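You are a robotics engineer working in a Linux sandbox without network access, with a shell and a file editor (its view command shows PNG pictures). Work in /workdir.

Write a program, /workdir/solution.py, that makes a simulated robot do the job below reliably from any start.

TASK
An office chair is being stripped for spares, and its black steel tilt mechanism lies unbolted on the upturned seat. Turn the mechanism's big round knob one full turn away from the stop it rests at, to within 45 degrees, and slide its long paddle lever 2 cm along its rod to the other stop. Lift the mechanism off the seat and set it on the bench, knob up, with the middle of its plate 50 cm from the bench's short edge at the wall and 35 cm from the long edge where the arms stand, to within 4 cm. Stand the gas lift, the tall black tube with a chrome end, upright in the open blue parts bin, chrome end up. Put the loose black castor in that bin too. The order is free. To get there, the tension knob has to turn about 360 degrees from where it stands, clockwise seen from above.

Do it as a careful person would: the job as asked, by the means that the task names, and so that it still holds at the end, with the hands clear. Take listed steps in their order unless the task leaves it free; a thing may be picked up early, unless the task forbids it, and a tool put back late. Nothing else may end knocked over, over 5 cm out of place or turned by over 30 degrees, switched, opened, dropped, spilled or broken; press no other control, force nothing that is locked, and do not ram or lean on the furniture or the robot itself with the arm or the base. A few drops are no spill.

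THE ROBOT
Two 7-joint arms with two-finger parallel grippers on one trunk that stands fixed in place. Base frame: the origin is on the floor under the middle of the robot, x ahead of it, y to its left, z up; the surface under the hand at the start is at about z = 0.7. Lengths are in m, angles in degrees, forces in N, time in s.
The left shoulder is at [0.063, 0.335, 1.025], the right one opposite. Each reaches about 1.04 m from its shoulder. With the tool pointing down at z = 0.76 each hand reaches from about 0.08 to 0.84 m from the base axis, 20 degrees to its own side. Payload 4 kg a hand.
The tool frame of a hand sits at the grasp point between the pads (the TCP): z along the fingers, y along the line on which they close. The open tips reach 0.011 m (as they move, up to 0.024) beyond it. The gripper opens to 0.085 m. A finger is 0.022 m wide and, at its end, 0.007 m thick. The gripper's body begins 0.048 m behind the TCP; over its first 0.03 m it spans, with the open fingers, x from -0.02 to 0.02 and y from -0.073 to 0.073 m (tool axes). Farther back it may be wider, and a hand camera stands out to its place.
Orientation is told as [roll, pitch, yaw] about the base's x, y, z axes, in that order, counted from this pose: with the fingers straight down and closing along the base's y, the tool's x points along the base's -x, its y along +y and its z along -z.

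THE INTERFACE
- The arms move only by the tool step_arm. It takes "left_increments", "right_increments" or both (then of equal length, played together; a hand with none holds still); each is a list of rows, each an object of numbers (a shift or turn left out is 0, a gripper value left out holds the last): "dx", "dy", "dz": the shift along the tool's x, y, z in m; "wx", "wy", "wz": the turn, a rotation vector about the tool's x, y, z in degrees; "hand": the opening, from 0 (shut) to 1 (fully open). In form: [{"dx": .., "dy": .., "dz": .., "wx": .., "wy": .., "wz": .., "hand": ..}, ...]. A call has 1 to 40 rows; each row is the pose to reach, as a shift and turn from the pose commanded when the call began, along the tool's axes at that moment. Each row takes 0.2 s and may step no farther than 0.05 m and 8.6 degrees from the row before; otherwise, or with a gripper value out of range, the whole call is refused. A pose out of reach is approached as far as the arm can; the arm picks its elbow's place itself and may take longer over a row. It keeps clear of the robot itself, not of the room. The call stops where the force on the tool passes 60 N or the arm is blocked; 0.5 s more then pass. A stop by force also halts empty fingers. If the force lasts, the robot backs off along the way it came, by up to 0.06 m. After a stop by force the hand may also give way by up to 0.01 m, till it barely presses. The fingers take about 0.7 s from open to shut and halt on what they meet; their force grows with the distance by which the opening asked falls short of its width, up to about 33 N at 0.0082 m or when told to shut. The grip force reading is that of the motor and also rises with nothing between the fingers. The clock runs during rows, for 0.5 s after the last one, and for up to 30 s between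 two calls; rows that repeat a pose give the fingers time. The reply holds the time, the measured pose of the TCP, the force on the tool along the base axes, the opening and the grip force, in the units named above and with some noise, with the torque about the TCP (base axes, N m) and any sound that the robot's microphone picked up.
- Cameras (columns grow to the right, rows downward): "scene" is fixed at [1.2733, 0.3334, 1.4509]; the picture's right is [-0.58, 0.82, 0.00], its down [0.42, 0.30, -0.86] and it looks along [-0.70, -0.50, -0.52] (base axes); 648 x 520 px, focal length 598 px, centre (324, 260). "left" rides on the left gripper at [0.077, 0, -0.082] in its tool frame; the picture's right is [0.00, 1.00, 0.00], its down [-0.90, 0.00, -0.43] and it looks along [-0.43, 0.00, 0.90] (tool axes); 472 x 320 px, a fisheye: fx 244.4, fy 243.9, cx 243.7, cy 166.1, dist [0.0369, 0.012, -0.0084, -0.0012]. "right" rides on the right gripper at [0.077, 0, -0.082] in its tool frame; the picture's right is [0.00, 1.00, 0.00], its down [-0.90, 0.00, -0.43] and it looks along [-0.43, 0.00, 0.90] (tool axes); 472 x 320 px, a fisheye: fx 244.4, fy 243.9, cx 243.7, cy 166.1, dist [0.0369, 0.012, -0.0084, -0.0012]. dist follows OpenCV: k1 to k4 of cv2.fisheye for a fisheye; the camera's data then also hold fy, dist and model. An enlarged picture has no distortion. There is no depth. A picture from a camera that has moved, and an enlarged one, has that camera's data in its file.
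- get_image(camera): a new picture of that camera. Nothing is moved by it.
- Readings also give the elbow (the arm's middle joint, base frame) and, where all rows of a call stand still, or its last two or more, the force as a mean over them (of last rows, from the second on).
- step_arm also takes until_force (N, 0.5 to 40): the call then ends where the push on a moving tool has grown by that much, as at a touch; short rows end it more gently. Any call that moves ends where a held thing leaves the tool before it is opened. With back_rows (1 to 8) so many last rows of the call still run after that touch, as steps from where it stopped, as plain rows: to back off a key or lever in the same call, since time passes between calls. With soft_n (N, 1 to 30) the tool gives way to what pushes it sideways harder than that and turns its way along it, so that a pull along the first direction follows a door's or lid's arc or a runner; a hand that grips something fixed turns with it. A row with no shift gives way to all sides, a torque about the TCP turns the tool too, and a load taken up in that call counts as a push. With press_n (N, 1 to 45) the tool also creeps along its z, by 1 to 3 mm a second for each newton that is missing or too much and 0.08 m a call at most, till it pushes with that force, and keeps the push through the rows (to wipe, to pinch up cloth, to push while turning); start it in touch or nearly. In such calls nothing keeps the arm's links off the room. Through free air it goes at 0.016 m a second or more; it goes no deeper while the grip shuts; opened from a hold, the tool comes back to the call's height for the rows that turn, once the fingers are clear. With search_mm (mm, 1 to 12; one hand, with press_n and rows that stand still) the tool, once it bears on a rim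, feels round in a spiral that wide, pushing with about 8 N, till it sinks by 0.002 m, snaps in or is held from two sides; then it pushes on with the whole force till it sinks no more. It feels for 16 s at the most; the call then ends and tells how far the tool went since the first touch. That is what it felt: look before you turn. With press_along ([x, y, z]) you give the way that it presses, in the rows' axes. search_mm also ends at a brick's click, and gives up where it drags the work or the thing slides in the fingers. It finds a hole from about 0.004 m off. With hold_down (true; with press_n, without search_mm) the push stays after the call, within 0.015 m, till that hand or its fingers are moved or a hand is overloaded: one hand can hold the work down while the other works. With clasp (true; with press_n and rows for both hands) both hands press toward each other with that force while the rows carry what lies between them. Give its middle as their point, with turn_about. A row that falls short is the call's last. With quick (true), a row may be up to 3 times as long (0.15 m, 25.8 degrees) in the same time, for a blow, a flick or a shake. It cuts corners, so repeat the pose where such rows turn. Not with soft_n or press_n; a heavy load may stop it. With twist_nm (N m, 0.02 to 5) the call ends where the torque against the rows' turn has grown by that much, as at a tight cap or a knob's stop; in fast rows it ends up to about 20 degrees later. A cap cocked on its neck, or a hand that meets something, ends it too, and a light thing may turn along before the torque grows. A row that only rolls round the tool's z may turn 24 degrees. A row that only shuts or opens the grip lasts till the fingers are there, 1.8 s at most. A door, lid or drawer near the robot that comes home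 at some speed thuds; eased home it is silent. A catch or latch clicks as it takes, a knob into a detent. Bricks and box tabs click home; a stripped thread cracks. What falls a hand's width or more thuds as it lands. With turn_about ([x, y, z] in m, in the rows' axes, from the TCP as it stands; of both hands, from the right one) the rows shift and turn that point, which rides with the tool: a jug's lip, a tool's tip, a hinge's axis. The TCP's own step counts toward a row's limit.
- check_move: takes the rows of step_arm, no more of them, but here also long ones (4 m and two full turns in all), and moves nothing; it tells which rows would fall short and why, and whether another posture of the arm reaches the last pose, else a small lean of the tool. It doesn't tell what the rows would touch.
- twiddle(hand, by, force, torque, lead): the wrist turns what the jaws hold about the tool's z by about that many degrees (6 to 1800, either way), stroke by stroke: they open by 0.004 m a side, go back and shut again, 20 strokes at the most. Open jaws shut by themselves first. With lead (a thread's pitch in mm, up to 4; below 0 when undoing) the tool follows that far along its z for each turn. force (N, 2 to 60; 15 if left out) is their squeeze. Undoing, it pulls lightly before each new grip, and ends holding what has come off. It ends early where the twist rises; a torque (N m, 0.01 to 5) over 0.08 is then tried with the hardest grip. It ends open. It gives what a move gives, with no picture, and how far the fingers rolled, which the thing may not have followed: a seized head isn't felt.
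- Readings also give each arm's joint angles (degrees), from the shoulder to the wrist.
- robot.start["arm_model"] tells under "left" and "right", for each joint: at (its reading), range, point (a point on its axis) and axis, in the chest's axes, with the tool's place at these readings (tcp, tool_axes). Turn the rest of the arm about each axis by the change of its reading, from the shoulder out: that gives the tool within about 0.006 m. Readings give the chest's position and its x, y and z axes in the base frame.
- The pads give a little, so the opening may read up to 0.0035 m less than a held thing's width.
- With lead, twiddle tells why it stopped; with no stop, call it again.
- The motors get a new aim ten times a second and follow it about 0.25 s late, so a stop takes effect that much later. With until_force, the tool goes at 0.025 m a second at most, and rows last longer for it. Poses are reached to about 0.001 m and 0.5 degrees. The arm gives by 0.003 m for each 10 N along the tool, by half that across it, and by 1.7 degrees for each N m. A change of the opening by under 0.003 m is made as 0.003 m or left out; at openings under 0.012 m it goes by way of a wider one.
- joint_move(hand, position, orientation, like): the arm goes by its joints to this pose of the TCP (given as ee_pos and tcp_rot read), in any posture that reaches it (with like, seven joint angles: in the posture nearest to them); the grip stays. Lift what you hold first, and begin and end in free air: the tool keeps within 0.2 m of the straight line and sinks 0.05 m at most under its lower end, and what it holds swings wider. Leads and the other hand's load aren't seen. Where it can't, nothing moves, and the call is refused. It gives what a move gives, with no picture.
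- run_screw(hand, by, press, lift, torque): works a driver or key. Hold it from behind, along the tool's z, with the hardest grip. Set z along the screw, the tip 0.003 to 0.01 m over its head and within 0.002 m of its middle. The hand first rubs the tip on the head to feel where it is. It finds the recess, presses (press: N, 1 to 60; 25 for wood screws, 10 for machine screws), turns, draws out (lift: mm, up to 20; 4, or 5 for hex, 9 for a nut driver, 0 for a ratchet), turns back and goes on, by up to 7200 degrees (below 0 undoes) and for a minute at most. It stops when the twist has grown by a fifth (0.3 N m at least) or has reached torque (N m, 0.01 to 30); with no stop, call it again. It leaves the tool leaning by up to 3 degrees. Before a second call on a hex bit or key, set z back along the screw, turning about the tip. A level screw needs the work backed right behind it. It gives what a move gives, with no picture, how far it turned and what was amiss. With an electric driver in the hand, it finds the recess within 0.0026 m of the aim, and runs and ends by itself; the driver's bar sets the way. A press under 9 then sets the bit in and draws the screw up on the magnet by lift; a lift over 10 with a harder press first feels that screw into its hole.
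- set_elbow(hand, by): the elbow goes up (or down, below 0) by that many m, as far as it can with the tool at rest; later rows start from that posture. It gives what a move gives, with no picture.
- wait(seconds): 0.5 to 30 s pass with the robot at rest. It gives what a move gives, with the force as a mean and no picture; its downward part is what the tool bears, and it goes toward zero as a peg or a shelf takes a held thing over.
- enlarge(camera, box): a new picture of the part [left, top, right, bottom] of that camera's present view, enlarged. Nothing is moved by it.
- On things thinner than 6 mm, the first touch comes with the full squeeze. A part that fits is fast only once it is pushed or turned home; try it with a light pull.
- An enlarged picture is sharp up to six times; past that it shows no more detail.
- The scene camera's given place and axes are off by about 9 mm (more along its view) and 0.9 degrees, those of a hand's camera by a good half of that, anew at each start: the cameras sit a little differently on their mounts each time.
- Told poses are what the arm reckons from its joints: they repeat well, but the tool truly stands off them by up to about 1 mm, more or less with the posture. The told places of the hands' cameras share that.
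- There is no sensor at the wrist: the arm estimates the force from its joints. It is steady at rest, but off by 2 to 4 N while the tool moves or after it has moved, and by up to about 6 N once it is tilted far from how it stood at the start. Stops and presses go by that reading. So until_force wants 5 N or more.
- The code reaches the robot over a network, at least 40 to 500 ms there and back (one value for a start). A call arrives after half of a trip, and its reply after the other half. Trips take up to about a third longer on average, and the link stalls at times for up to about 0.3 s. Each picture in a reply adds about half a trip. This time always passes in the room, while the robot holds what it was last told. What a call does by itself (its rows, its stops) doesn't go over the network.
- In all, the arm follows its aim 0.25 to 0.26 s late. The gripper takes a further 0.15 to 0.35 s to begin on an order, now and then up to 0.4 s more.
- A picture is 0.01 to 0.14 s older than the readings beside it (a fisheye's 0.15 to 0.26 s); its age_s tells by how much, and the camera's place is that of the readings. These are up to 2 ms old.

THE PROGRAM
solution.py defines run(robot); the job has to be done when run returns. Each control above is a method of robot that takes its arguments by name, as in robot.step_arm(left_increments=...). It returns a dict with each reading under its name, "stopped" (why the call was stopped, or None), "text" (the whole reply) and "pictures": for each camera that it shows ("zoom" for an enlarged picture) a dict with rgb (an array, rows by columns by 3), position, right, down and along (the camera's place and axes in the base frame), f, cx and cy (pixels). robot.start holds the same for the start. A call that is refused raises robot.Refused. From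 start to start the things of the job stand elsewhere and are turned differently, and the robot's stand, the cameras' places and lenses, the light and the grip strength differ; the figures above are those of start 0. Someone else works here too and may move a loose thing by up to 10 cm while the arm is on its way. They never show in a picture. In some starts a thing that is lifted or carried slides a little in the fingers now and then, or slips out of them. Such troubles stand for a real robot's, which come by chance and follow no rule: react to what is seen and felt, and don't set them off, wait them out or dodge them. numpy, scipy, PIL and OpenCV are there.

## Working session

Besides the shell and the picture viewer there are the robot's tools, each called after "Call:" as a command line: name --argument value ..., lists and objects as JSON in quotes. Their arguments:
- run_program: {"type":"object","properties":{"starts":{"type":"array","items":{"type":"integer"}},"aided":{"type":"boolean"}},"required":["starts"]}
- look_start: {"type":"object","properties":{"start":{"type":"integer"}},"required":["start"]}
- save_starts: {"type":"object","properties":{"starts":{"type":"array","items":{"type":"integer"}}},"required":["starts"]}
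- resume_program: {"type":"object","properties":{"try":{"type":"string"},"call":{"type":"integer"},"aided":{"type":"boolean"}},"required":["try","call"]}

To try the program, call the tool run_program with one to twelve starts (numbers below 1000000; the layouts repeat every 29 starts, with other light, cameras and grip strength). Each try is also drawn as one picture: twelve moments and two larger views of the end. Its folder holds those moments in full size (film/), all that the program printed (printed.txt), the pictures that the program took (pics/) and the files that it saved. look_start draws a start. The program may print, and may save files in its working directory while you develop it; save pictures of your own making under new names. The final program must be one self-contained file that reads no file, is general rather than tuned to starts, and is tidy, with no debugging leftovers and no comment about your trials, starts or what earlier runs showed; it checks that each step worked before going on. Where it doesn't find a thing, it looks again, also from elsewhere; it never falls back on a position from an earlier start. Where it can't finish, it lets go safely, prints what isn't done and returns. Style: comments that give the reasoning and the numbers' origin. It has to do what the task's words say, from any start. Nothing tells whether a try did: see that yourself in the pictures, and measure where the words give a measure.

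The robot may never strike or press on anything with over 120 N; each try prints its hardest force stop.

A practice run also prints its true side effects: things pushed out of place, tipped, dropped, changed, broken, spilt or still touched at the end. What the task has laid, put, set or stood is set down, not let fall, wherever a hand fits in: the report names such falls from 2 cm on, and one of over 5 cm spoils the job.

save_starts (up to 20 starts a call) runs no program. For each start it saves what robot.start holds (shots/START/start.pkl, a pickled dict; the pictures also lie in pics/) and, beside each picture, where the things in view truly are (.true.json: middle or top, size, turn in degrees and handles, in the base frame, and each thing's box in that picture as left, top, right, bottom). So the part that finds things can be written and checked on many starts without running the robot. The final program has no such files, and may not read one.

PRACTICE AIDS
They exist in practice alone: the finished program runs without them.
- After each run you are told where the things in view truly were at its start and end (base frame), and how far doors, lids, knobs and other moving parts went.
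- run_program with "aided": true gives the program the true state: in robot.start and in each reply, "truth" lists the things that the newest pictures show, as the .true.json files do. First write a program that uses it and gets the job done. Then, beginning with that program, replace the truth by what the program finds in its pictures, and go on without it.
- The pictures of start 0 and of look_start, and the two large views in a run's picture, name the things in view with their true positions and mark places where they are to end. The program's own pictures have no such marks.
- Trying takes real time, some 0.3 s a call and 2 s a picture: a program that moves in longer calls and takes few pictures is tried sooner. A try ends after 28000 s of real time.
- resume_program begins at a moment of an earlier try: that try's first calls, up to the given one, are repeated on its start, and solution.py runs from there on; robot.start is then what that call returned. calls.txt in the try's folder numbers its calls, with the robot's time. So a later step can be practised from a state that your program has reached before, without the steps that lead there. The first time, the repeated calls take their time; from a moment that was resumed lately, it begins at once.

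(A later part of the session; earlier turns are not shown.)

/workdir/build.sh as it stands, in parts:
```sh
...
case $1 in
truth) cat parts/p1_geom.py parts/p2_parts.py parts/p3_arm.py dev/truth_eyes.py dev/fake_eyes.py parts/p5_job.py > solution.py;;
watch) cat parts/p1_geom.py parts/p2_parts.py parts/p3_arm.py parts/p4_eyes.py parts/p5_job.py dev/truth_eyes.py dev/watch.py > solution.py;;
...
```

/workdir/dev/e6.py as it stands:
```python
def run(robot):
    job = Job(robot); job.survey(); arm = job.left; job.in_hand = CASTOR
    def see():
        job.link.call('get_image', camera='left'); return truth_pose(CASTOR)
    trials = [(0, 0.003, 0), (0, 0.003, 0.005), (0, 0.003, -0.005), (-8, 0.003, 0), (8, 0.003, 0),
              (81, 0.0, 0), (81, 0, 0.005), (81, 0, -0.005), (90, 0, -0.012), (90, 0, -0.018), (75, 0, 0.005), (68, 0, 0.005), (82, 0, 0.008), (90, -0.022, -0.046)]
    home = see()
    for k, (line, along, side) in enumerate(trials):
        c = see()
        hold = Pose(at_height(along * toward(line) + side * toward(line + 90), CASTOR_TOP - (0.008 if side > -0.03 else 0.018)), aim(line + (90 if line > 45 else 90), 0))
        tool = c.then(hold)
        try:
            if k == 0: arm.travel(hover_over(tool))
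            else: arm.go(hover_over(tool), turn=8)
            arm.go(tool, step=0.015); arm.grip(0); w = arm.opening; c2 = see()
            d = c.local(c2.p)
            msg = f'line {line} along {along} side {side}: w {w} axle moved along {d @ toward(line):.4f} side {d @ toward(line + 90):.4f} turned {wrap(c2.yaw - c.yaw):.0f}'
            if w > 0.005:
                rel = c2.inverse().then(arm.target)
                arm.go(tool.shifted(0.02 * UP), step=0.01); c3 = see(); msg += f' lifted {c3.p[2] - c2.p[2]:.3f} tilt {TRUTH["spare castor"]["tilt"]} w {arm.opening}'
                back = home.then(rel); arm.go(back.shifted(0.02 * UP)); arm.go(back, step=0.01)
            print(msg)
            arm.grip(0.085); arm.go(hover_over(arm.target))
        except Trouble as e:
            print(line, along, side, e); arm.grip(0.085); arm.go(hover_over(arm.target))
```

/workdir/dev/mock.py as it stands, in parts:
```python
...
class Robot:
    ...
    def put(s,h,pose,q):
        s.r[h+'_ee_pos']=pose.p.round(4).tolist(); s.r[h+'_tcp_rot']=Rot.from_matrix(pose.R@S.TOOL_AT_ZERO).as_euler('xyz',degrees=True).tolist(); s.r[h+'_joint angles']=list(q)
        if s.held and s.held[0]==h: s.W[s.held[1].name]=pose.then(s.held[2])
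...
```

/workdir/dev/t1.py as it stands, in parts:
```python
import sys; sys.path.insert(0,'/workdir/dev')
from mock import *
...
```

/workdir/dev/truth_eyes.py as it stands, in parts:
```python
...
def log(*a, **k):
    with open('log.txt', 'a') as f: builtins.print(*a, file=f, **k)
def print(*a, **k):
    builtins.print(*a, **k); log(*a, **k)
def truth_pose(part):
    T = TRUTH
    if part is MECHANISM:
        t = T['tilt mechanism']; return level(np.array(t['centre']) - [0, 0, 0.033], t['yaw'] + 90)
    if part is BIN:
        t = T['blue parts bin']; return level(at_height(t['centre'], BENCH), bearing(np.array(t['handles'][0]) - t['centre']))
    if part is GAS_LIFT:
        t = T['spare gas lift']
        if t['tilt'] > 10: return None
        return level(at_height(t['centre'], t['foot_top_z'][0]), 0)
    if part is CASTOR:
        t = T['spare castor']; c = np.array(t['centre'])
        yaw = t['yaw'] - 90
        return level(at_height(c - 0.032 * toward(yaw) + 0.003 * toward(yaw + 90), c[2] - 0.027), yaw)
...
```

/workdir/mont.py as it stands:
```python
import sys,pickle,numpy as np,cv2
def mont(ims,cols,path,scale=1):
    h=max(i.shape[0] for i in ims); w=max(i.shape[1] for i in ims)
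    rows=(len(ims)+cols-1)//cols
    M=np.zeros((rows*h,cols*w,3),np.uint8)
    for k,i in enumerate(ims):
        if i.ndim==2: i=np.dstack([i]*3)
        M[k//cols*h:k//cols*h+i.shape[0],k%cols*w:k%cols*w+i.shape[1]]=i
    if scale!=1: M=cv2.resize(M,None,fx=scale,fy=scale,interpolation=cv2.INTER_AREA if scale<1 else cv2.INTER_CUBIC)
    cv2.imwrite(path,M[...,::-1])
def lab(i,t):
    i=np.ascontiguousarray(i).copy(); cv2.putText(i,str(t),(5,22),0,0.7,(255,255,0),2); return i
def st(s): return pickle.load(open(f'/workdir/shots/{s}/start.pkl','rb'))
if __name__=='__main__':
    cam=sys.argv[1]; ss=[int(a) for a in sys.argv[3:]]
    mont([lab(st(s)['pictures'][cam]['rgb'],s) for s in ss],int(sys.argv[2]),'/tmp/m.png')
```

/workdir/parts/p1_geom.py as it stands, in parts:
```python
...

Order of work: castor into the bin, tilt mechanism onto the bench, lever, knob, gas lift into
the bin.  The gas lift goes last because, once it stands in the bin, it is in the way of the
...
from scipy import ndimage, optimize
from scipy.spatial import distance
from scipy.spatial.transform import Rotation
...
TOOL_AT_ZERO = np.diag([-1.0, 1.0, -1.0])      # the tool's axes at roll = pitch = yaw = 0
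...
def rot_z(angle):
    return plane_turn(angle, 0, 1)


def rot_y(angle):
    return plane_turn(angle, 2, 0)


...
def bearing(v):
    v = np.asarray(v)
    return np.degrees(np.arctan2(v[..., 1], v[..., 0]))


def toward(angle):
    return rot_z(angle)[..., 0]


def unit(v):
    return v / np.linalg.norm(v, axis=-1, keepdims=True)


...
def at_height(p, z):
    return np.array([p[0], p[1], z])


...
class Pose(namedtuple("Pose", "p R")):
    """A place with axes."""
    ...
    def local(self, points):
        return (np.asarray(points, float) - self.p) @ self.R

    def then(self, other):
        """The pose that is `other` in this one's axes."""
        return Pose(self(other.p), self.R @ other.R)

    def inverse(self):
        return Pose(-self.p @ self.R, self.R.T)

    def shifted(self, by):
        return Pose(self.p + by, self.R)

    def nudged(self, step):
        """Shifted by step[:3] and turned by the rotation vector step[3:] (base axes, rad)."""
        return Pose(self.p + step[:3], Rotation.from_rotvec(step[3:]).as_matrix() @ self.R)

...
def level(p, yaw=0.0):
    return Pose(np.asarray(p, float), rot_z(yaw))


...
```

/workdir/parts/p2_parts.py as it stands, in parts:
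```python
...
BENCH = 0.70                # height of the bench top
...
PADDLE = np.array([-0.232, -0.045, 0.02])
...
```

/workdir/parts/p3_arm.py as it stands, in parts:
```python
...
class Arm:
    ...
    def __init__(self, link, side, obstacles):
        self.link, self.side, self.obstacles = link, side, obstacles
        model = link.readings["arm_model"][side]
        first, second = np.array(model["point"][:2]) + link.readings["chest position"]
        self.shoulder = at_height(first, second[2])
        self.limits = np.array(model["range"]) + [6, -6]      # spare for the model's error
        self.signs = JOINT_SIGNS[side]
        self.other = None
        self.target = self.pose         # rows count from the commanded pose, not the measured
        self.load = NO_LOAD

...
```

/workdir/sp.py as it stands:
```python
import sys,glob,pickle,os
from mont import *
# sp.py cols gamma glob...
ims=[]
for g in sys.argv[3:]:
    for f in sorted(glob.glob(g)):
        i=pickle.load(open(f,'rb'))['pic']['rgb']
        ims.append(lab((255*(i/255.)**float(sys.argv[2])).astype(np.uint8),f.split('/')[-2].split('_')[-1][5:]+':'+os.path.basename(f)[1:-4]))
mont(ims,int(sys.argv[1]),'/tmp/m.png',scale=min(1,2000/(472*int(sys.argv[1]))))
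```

View /tmp/m.png

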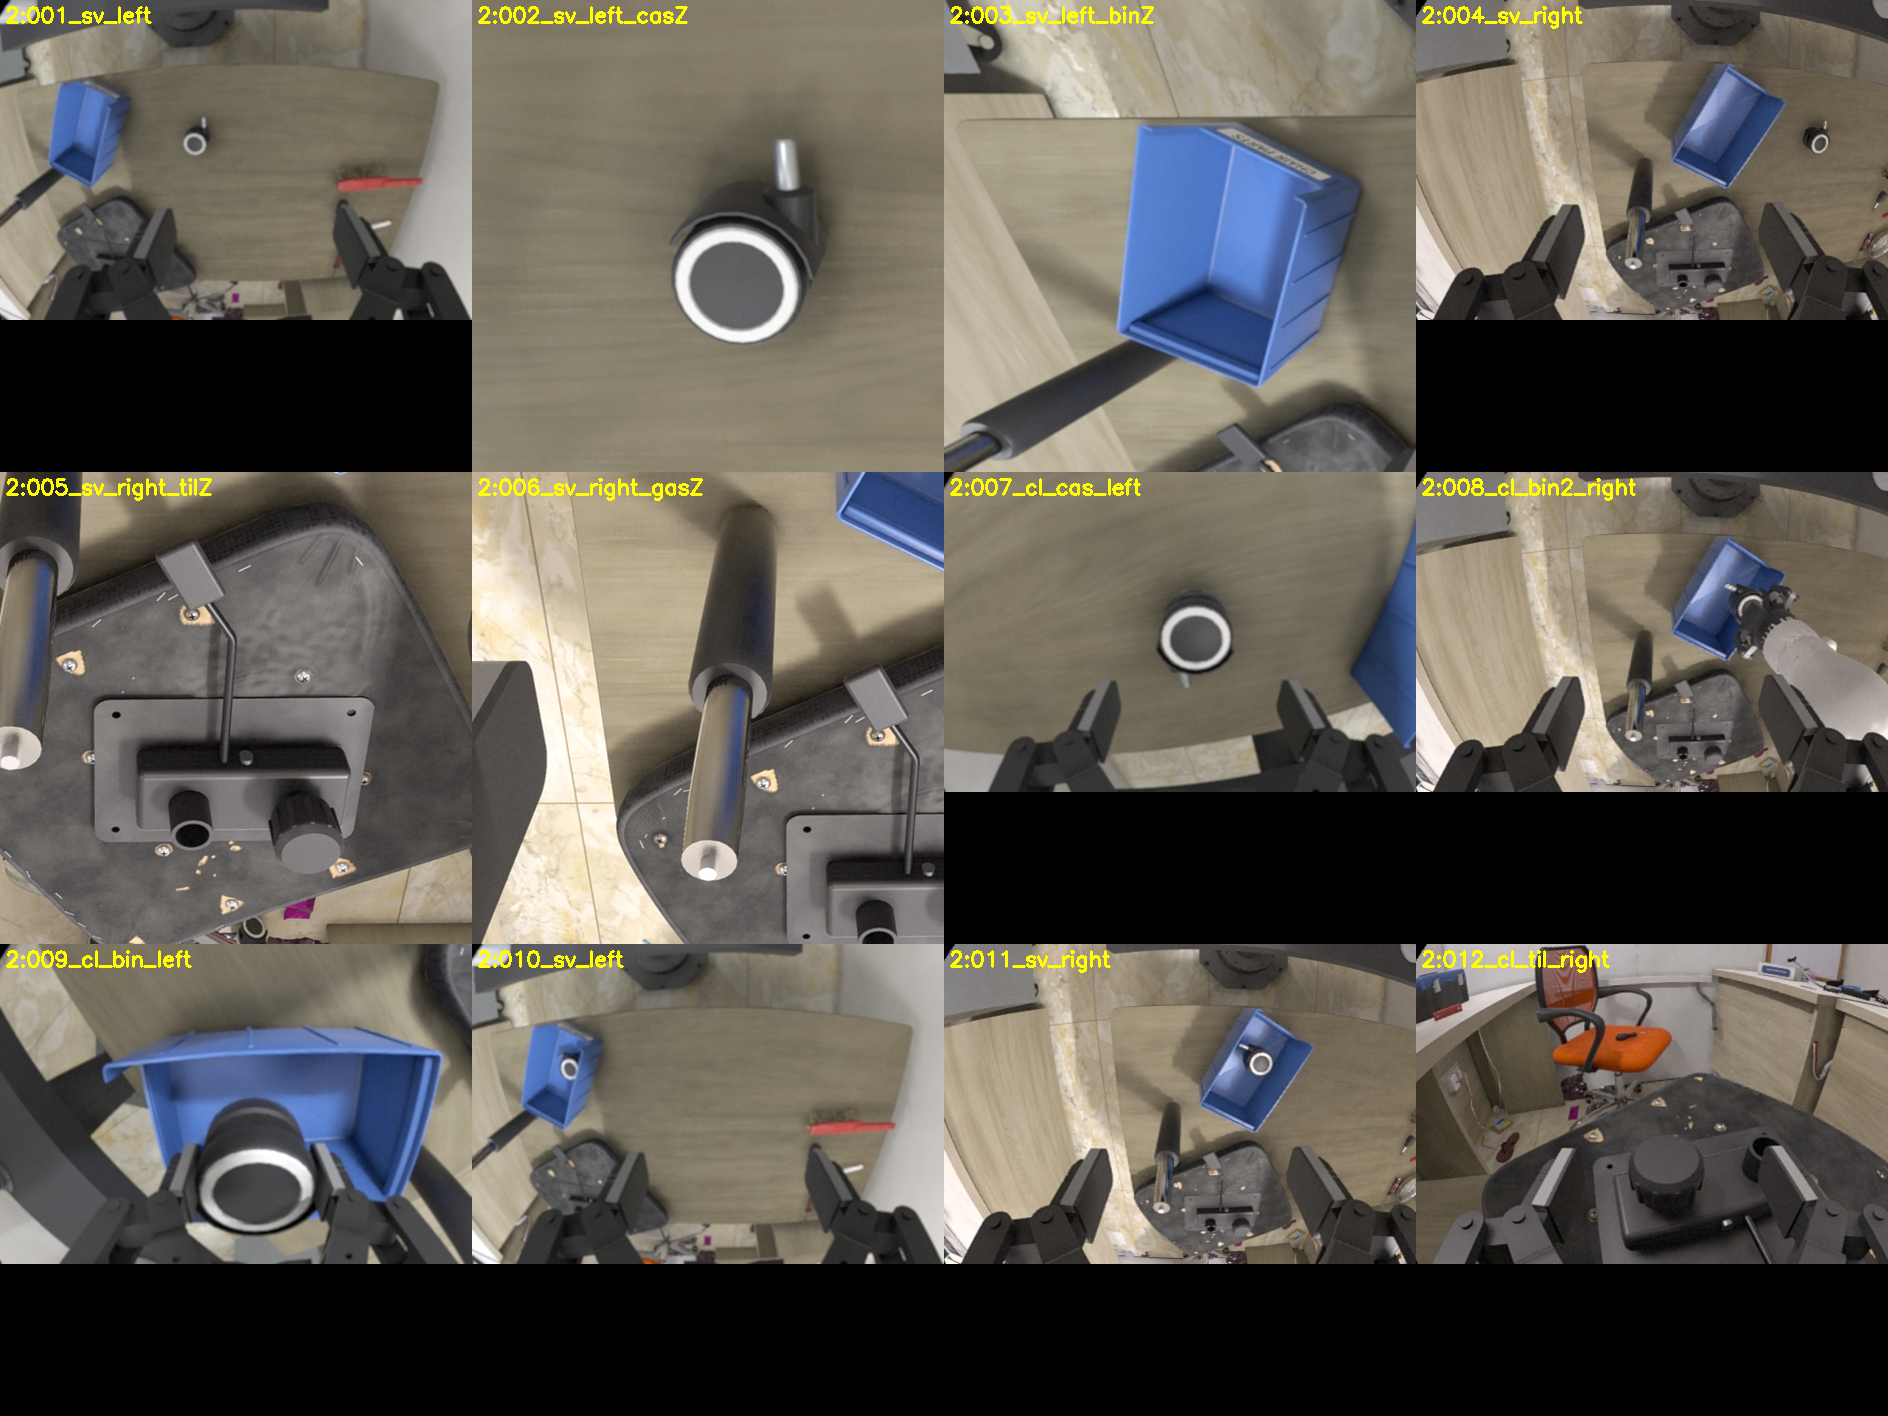

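```bash
cd /workdir; python3 sp.py 4 1.0 'runs/01[23]_start*/p004_sv_right.pkl'
```

```text
(no output)
```

View /tmp/m.png

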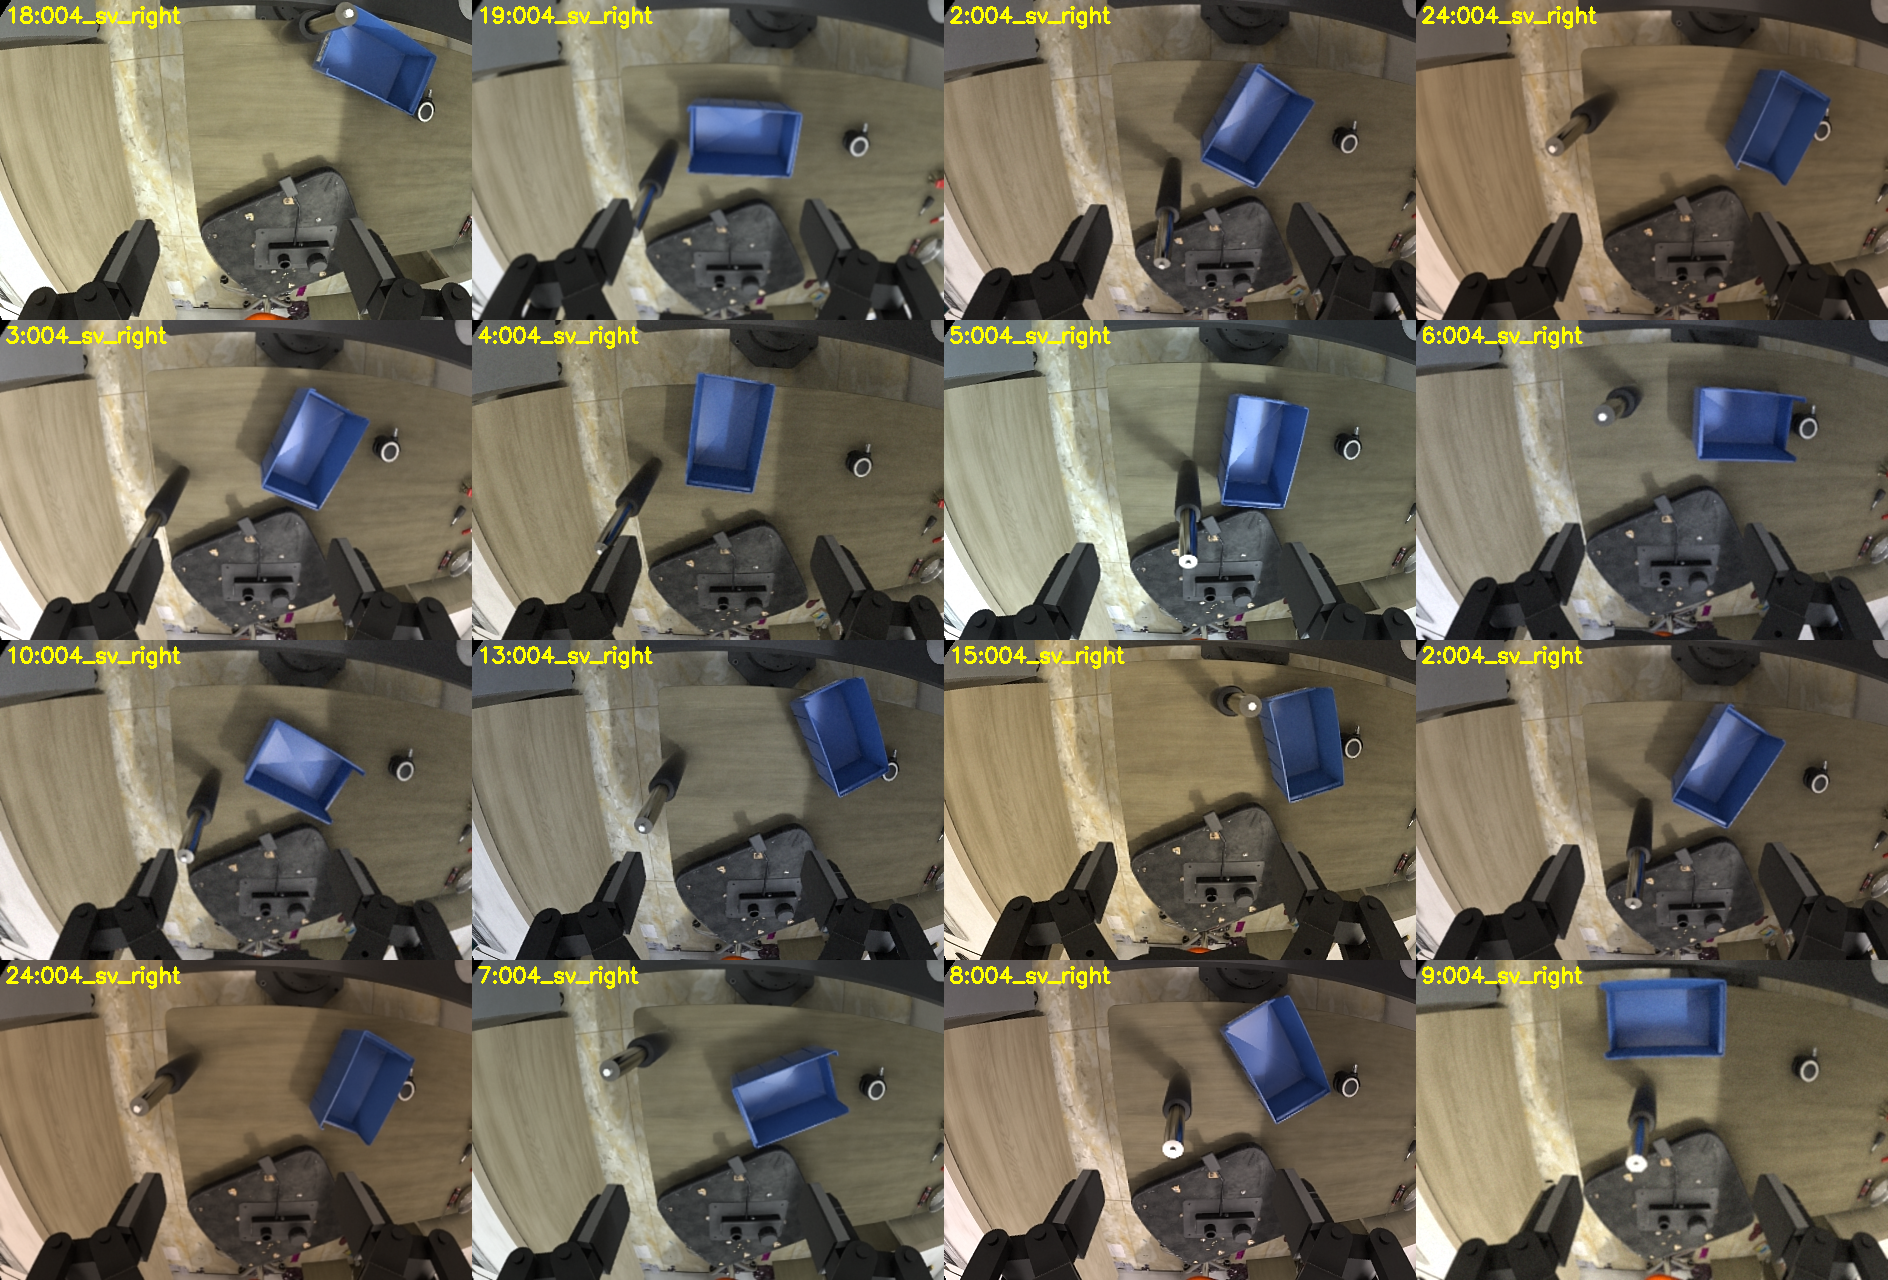

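```bash
cd /workdir; sed -i 's/^from scipy.spatial import distance/from scipy.spatial import ConvexHull, distance/' parts/p1_geom.py
cat > parts/p4a_fit.py <<'E'


# ------------------------------------------------------------------------------- pictures

EDGE_SPACING = 0.005        # between the points that stand for a model's edges


class Shape:
    """What a thing looks like: a union of convex solids, each given by its corners."""

    def __init__(self, *solids):
        self.solids = solids
        planes, rows = [], []
        for corners in solids:
            hull = ConvexHull(corners)
            planes.append(np.unique(hull.equations.round(6), axis=0))
            for face, k in np.argwhere(hull.neighbors > np.arange(len(hull.neighbors))[:, None]):
                normals = hull.equations[[face, hull.neighbors[face, k]], :3]
                a, b = corners[np.delete(hull.simplices[face], k)]
                count = int(np.ceil(np.linalg.norm(b - a) / EDGE_SPACING - 0.2))
                if normals[0] @ normals[1] < 0.9999:
                    rows += [[a + (b - a) * (i + 0.5) / count, unit(b - a), *normals] for i in range(count)]
        rows = np.array(rows)
        self.points, self.tangents, self.normals = rows[:, 0], rows[:, 1], rows[:, 2:]
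        # Facets that stand for a round surface meet at under 40 degrees, and show no crease.
        self.crease = (rows[:, 2] * rows[:, 3]).sum(1) < np.cos(np.radians(40))
        self.planes = np.vstack(planes) + [0, 0, 0, 0.0003]     # shrunk, lest edges hide themselves
        self.first_planes = np.cumsum([0] + [len(p) for p in planes[:-1]])

    def hides(self, points, eye):
        """Whether the line from each point to the eye runs through one of the solids."""
        near = points @ self.planes[:, :3].T + self.planes[:, 3]
        far = self.planes[:, :3] @ eye + self.planes[:, 3]
        crossing = near / (near - far + 1e-12)
        enters = np.maximum.reduceat(np.where(near > far, crossing, 0), self.first_planes, 1)
        leaves = np.minimum.reduceat(np.where(near > far, 1, crossing), self.first_planes, 1)
        return (np.maximum(enters, 0) < np.minimum(leaves, 1)).any(1)

    def edges(self, pose, eye, most=600):
        """Points and tangents of the creases and outlines that the eye sees at this pose."""
        eye = pose.local(eye)
        facing = (self.normals @ eye > np.einsum("nkj,nj->nk", self.normals, self.points)).sum(1)
        seen = np.flatnonzero((facing == 1) | ((facing == 2) & self.crease))
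        seen = seen[np.linspace(0, len(seen) - 1, min(most, len(seen))).astype(int)]
        seen = seen[~self.hides(self.points[seen], eye)]
        return pose(self.points[seen]), self.tangents[seen] @ pose.R.T


def sample(image, uv):
    """The image's values at pixels uv (any leading shape); 0 outside it."""
    maps = np.float32(uv).reshape(len(uv), -1, 2)
    return cv2.remap(image, maps, None, cv2.INTER_LINEAR).reshape(uv.shape[:-1] + image.shape[2:])


class View:
    """A picture with its camera; `mount` corrects the told place, in the camera's own axes."""

    def __init__(self, picture, mount):
        axes = np.array([picture["right"], picture["down"], picture["along"]], float).T
        self.camera = Pose(np.array(picture["position"], float), axes).then(mount)
        self.focal = np.array([picture["f"], picture.get("fy", picture["f"])])
        self.centre = np.array([picture["cx"], picture["cy"]])
        self.fisheye = picture["dist"] if picture.get("model") == "fisheye" else None
        self.rgb = np.float32(picture["rgb"])
        # On a log scale an edge between two blacks counts as much as one between two light greys.
        self.logs = np.log(self.rgb + 20)
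        self.clear = np.ones(self.rgb.shape[:2], np.float32)    # 0 where the robot is in the way
        self.slopes_at = {}

    def project(self, points):
        seen = self.camera.local(points)
        if self.fisheye is None:
            scale = 1 / np.maximum(seen[..., 2], 1e-3)
        else:
            aside = np.hypot(seen[..., 0], seen[..., 1]) + 1e-9
            angle = np.minimum(np.arctan2(aside, seen[..., 2]), 1.5)
            scale = angle * np.polyval([*self.fisheye[::-1], 1], angle * angle) / aside
        return self.centre + self.focal * seen[..., :2] * scale[..., None]

    def pixels(self, size, at):
        """How many pixels a length spans at a place."""
        return size * self.focal[0] / np.linalg.norm(at - self.camera.p, axis=-1)

    def normals(self, points, tangents):
        """The unit normals, in the picture, of edges through some points."""
        along = self.project(points + 1e-4 * tangents) - self.project(points) + 1e-9
        return unit(along[:, ::-1] * [1, -1])

    def sees(self, points):
        return sample(self.clear, self.project(points)) > 0.99

    def slopes(self, blur):
        """The picture's slopes along its two axes (rows, columns, 3 colours) after some blur."""
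        blur = 0.7 * 1.3 ** max(0, round(np.log(blur / 0.7) / np.log(1.3)))
        if blur not in self.slopes_at:
            smooth = cv2.GaussianBlur(self.logs, (0, 0), blur)
            self.slopes_at[blur] = [cv2.Sobel(smooth, cv2.CV_32F, *axis, scale=blur / 8) for axis in ((1, 0), (0, 1))]
        return self.slopes_at[blur]

    def grain(self, spread):
        """The edges' directions as (cos, sin) of twice their angle, spread over so many pixels.

        The length is near 1 at any clear edge, faint or strong, and near 0 on plain surfaces.
        """
        across, down = self.slopes(max(0.8, spread / 2.5))
        tensor = np.dstack([(across ** 2 - down ** 2).sum(2), (2 * across * down).sum(2), (across ** 2 + down ** 2).sum(2)])
        tensor = cv2.GaussianBlur(tensor, (0, 0), spread)
        return tensor[..., :2] / (tensor[..., 2:] + FAINT ** 2) * self.clear[..., None]


FAINT = 0.035               # a slope this small is wood grain or noise rather than an edge
Match = namedtuple("Match", "score pose")


def scan(view, shape, poses, shifts, tolerance):
    """For each pose, the Match at the best of some shifts; edges count within about `tolerance`."""
    grain = view.grain(max(0.6, np.median([view.pixels(tolerance, pose.p) for pose in poses])))
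    matches = []
    for pose in poses:
        points, tangents = shape.edges(pose, view.camera.p, 200)
        c, s = view.normals(points, tangents).T
        found = sample(grain, view.project(points + shifts[:, None]))
        scores = (found[..., 0] @ (c * c - s * s) + found[..., 1] @ (2 * c * s)) / len(points)
        matches.append(Match(scores.max(), pose.shifted(shifts[scores.argmax()])))
    return sorted(matches, key=lambda match: -match.score)


def edge_offsets(view, shape, pose, reach):
    """Look across each of a shape's edges for the picture's edge, within about `reach` (m).

    Gives how the offsets follow a nudge of the pose, the offsets (m) and the edges' clearness.
    """
    points, tangents = shape.edges(pose, view.camera.p)
    seen = view.sees(points)
    points, tangents = points[seen], tangents[seen]
    if len(points) < 8:
        return np.zeros((0, 6)), np.zeros(0), np.zeros(0), np.zeros(0)
    uv, normals, scale = view.project(points), view.normals(points, tangents), view.pixels(1.0, points)
    width = np.maximum(reach * scale, 1.0)
    steps = width[:, None] * np.linspace(-2, 2, 33)
    spots = uv[:, None] + steps[..., None] * normals[:, None]
    across, down = (sample(slope, spots) for slope in view.slopes(max(0.9, np.median(width) / 5)))
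    c, s = normals.T[..., None, None]
    square, aslant = ((across * c + down * s) ** 2).sum(2), ((down * c - across * s) ** 2).sum(2)
    clearness = np.maximum(square - 3 * aslant, 0) / (square + FAINT ** 2) * (sample(view.clear, spots) > 0.99)
    clearness *= square >= ndimage.maximum_filter1d(square, 3, axis=1)
    clearness[:, [0, -1]] = 0
    best = np.arange(len(uv)), (clearness * square ** 0.15 * np.exp(-0.5 * (steps / width[:, None]) ** 2)).argmax(1)
    follows = np.stack([((view.project(points + 1e-4 * axis) - uv) * normals).sum(1) for axis in np.eye(3)], 1)
    follows /= 1e-4 * scale[:, None]
    return np.c_[follows, np.cross(points - pose.p, follows)], steps[best] / scale, clearness[best], width / scale


def fit(views, shape, pose, give, reach):
    """Pull a shape onto the edges in some views, from up to `reach` away, and give the Match.

    give: how far it may be off along and about the base's axes (m, rad); 0 holds it fast.
    The score is the share of the edges in view that are found within 1.2 mm or so.
    """
    total, give = np.zeros(6), np.asarray(give, float)
    for width in np.r_[np.geomspace(reach, 0.0012, 6), 0.0012, 0.0012]:
        follows, offsets, clearness, widths = map(np.concatenate, zip(*(
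            edge_offsets(view, shape, pose, width) for view in views)))
        if len(offsets) < 20:
            return Match(0.0, pose)
        step = np.zeros(6)
        for _ in range(4):
            # Neighbours on an edge err together: the whole counts as some 30 independent points.
            weights = clearness / (widths ** 2 + 4 * (offsets - follows @ step) ** 2) * 30 / len(offsets)
            A = follows * give
            prior = np.divide(total, give, out=np.zeros(6), where=give > 0)
            step = give * np.linalg.solve(A.T * weights @ A + np.eye(6), A.T * weights @ offsets - prior)
        pose, total = pose.nudged(step), total + step
    return Match(float(np.mean(clearness * (np.abs(offsets - follows @ step) < widths))), pose)
E
cat > parts/p4b_shapes.py <<'E'


# ------------------------------------------------------------------------------- what things look like

def circle(radius):
    """Points round a circle in the xy plane, close enough to pass for round."""
    count = int(np.clip(2 * np.pi * radius / EDGE_SPACING, 12, 36))
    return radius * toward(np.arange(count) * 360 / count)


def drum(x, y, radius, bottom, top, top_radius=None):
    return np.vstack([circle(radius) + [x, y, bottom], circle(top_radius or radius) + [x, y, top]])


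def rod(a, b, radius):
    """A level round bar."""
    ring = circle(radius) @ (rot_z(bearing(np.subtract(b, a))) @ rot_y(90)).T
    return np.vstack([ring + a, ring + b])


def slab(xs, ys, zs, rounding=0.0):
    """A box between two values on each axis, with its upright edges rounded."""
    ring = circle(rounding) if rounding else np.zeros((1, 3))
    return np.vstack([ring + [x, y, z] for x in (xs[0] + rounding, xs[1] - rounding)
                      for y in (ys[0] + rounding, ys[1] - rounding) for z in zs])


def pane(outline, ys):
    """A flat piece with an outline in x and z, between two values of y."""
    return np.array([[x, y, z] for x, z in outline for y in ys])


BODY_SOLIDS = [slab((-0.087, 0.087), (-0.12, 0.12), (0, 0.003), 0.012),
               slab((-0.035, 0.035), (-0.09, 0.09), (0.003, 0.033), 0.006),
               drum(0, 0.055, 0.029, 0.045, 0.084, 0.026),
               drum(0, -0.037, 0.0185, 0.033, 0.066), drum(0, -0.037, 0.0145, 0.066, 0.0662)]
LEVER_SOLIDS = [rod([-0.035, -0.02, 0.018], [-0.17, -0.02, 0.018], 0.004),
                rod([-0.17, -0.02, 0.018], [-0.208, -0.035, 0.018], 0.004),
                level(PADDLE, 22)(slab((-0.0275, 0.0275), (-0.018, 0.018), (-0.005, 0.005)))]
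BIN_SIDE = [(-0.1175, 0), (0.09, 0), (0.1175, 0.065), (0.09, 0.125), (-0.1175, 0.125)]
BIN_SHAPE = Shape(pane(BIN_SIDE, (0.072, 0.075)), pane(BIN_SIDE, (-0.075, -0.072)),
                  slab((-0.1175, -0.1145), (-0.075, 0.075), (0, 0.125)),
                  pane([(0.087, 0), (0.09, 0), (0.1175, 0.065), (0.1145, 0.065)], (-0.075, 0.075)),
                  slab((-0.1175, 0.09), (-0.075, 0.075), (0, 0.004)))
CASTOR_SHAPE = Shape(drum(0, 0, 0.03, 0, 0.053), drum(0, 0, 0.0265, 0.053, 0.054), drum(0, 0, 0.02, 0.054, 0.0542),
                     np.vstack([0.034 * toward(np.arange(-85, 56, 10)) + [0, 0, z] for z in (0.006, 0.048)]),
                     rod([0.0, -0.021, 0.027], [0.034, -0.021, 0.027], 0.011),
                     rod([0.034, -0.021, 0.027], [0.06, -0.021, 0.027], 0.0055))
GAS_LIFT_SHAPE = Shape(drum(0, 0, 0.025, 0, 0.23), drum(0, 0, 0.014, 0.23, 0.345), drum(0, 0, 0.004, 0.345, 0.355))
PADS_SHAPE = Shape(*[slab((-0.011, 0.011), ys, (-0.0265, 0.011)) for ys in ((0.0425, 0.0495), (-0.0495, -0.0425))])
E
cat > dev/vis.py <<'E'
import sys,glob,pickle,os,time
sys.path.insert(0,'/workdir'); sys.path.insert(0,'/workdir/dev')
for f in ['p1_geom','p2_parts','p3_arm','p4a_fit','p4b_shapes','p4c_eyes']:
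    p=f'/workdir/parts/{f}.py'
    if os.path.exists(p): exec(compile(open(p).read(),p,'exec'))
from mont import mont,lab,st
np.set_printoptions(precision=3,suppress=True,linewidth=200)
I=level([0,0,0])
def L(p): return pickle.load(open(p,'rb'))
def tool(rd,side):
    return Pose(np.array(rd[side+'_ee_pos'],float),Rotation.from_euler('xyz',rd[side+'_tcp_rot'],degrees=True).as_matrix()@TOOL_AT_ZERO)
def tpose(T,k):
    if k=='til':
        t=T['tilt mechanism']; return level(np.array(t['centre'])-[0,0,0.033],t['yaw']+90)
    if k=='bin':
        t=T['blue parts bin']; return level(at_height(t['centre'],BENCH),bearing(np.array(t['handles'][0])-t['centre']))
    if k=='gas':
        t=T['spare gas lift']; return level(at_height(t['centre'],t['foot_top_z'][0]),0)
    if k=='cas':
        t=T['spare castor']; c=np.array(t['centre']); yaw=t['yaw']-90
        return level(at_height(c-0.032*toward(yaw)+0.003*toward(yaw+90),c[2]-0.027),yaw)
def draw(view,items,scale=1,g=0.7,crop=None):
    im=(255*(view.rgb/255.)**g*(0.6+0.4*view.clear[...,None])).astype(np.uint8)
    im=cv2.resize(im,None,fx=scale,fy=scale,interpolation=cv2.INTER_CUBIC)
    for shape,pose,col in items:
        p,t=shape.edges(pose,view.camera.p,3000)
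        for u in (view.project(p)+0.5)*scale-0.5:
            if abs(u).max()<5000: cv2.circle(im,(int(u[0]*16),int(u[1]*16)),14,col,-1,cv2.LINE_AA,4)
    if crop: 
        x0,y0,x1,y1=[int(c*scale) for c in crop]; im=im[max(y0,0):y1,max(x0,0):x1]
    return im
def side_of(f): return 'left' if 'left' in os.path.basename(f) else 'right'
E
cat > /tmp/a.py <<'E'
from vis import *
ims=[]
for s in (0,2,5,7,9,15):
  for side in ('left','right'):
    d=st(s); v=View(d['pictures'][side],I); T=tool(d,side)
    if s==0: print({k:x for k,x in d['pictures'][side].items() if k!='rgb'}, T.inverse().then(v.camera))
    sh=np.array([[x,y,0] for x in np.arange(-.014,.0141,.001) for y in np.arange(-.014,.0141,.001)])@v.camera.R.T
    m=scan(v,PADS_SHAPE,[T],sh,0.001)[0]
    f=fit([v],PADS_SHAPE,m.pose,[.006]*3+[.01]*3,0.002)
    print(s,side,round(m.score,2),round(f.score,2),(f.pose.p-T.p)@v.camera.R*1000)
    ims.append(draw(v,[(PADS_SHAPE,f.pose,(0,255,0))],2,0.6,(60,180,420,320)))
mont(ims,2,'/tmp/m.png')
E
cd /workdir; PYTHONPATH=dev python3 /tmp/a.py
```

```text
Traceback (most recent call last):
  File "/tmp/a.py", line 1, in <module>
    from vis import *
  File "/workdir/dev/vis.py", line 5, in <module>
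    if os.path.exists(p): exec(compile(open(p).read(),p,'exec'))
                          ~~~~^^^^^^^^^^^^^^^^^^^^^^^^^^^^^^^^^^
  File "/workdir/parts/p1_geom.py", line 12, in <module>
    import cv2
ModuleNotFoundError: No module named 'cv2'
```

View /tmp/m.png

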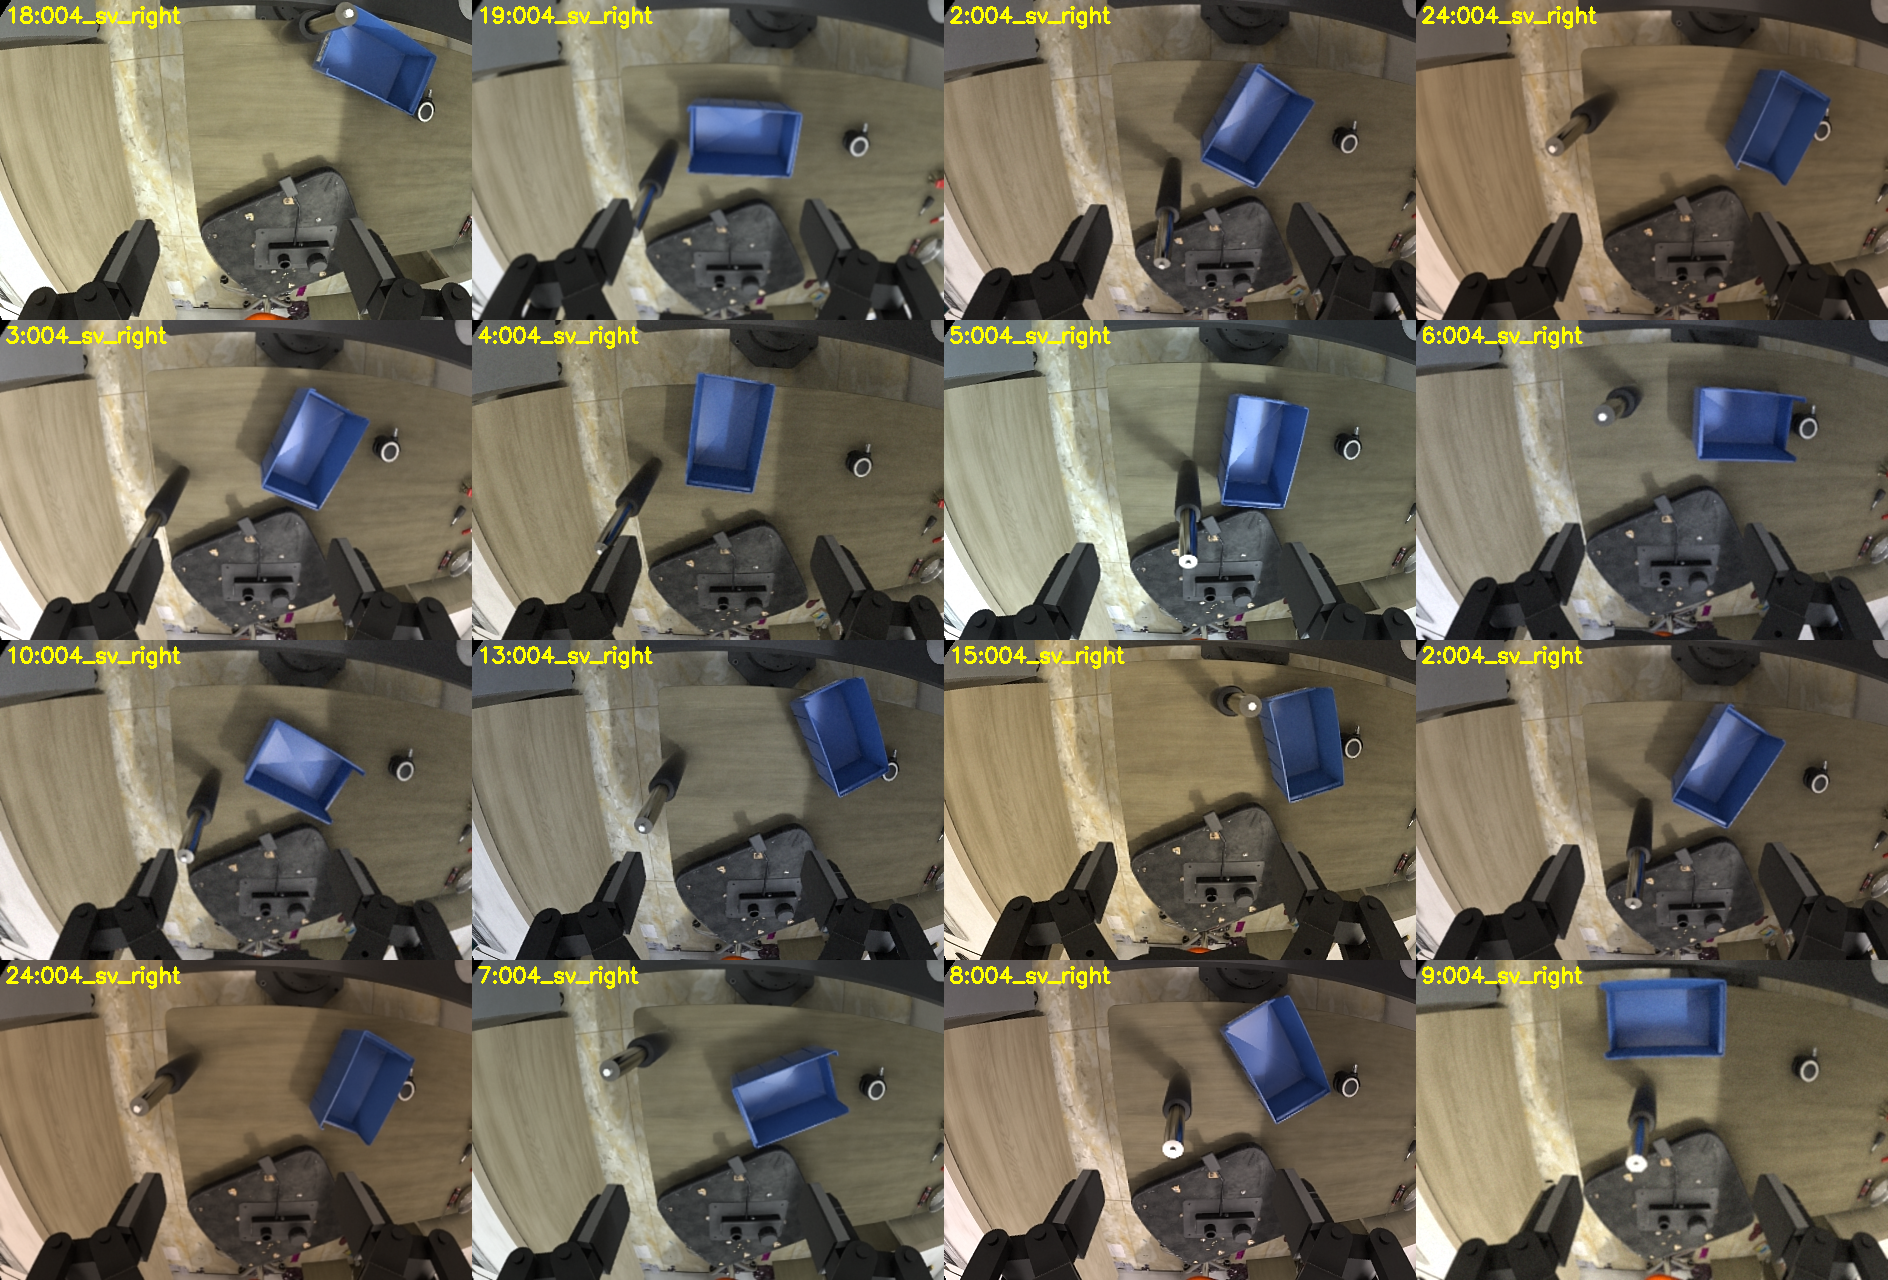

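```bash
cd /workdir; cat > py <<'E'
#!/bin/bash
cd /workdir; PYTHONPATH=$PYTHONPATH:/workdir/dev python3 "$@"
E
chmod +x py; ./py /tmp/a.py
```

```text
{'position': array([0.289, 0.089, 1.255]), 'right': array([ 0.001,  1.   , -0.001]), 'down': array([ 0.903, -0.001,  0.43 ]), 'along': array([ 0.43 , -0.001, -0.903]), 'f': 244.4, 'cx': 243.7, 'cy': 166.1, 'fy': 243.9, 'dist': array([ 0.037,  0.012, -0.008, -0.001]), 'model': 'fisheye', 'age_s': 0.25} Pose(p=array([ 0.077,  0.   , -0.081]), R=array([[-0.001, -0.903, -0.43 ],
       [ 1.   , -0.001, -0.001],
       [ 0.001, -0.43 ,  0.903]]))
0 left 0.41 0.55 [2.519 0.717 0.076]
{'position': array([ 0.279, -0.29 ,  1.304]), 'right': array([0.001, 1.   , 0.001]), 'down': array([ 0.902, -0.001,  0.431]), 'along': array([ 0.431,  0.   , -0.902]), 'f': 244.4, 'cx': 243.7, 'cy': 166.1, 'fy': 243.9, 'dist': array([ 0.037,  0.012, -0.008, -0.001]), 'model': 'fisheye', 'age_s': 0.18} Pose(p=array([ 0.078,  0.   , -0.082]), R=array([[-0.001, -0.903, -0.429],
       [ 1.   , -0.   , -0.001],
       [ 0.001, -0.429,  0.903]]))
0 right 0.37 0.51 [-6.984  0.104 -2.666]
2 left 0.4 0.67 [ 5.449 -0.79   6.24 ]
2 right 0.46 0.56 [ 3.01  -1.602 -1.542]
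5 left 0.47 0.65 [-0.418 -5.497  1.756]
5 right 0.33 0.51 [-2.144  5.514 -5.293]
7 left 0.37 0.52 [ 2.256  4.626 -2.344]
7 right 0.44 0.56 [-3.85   6.904 -0.069]
9 left 0.38 0.41 [ 5.866 -1.961 -0.33 ]
9 right 0.36 0.44 [0.936 3.163 0.96 ]
15 left 0.51 0.63 [-1.36   3.368 -1.954]
15 right 0.35 0.44 [ 2.292 -1.881  2.296]
```

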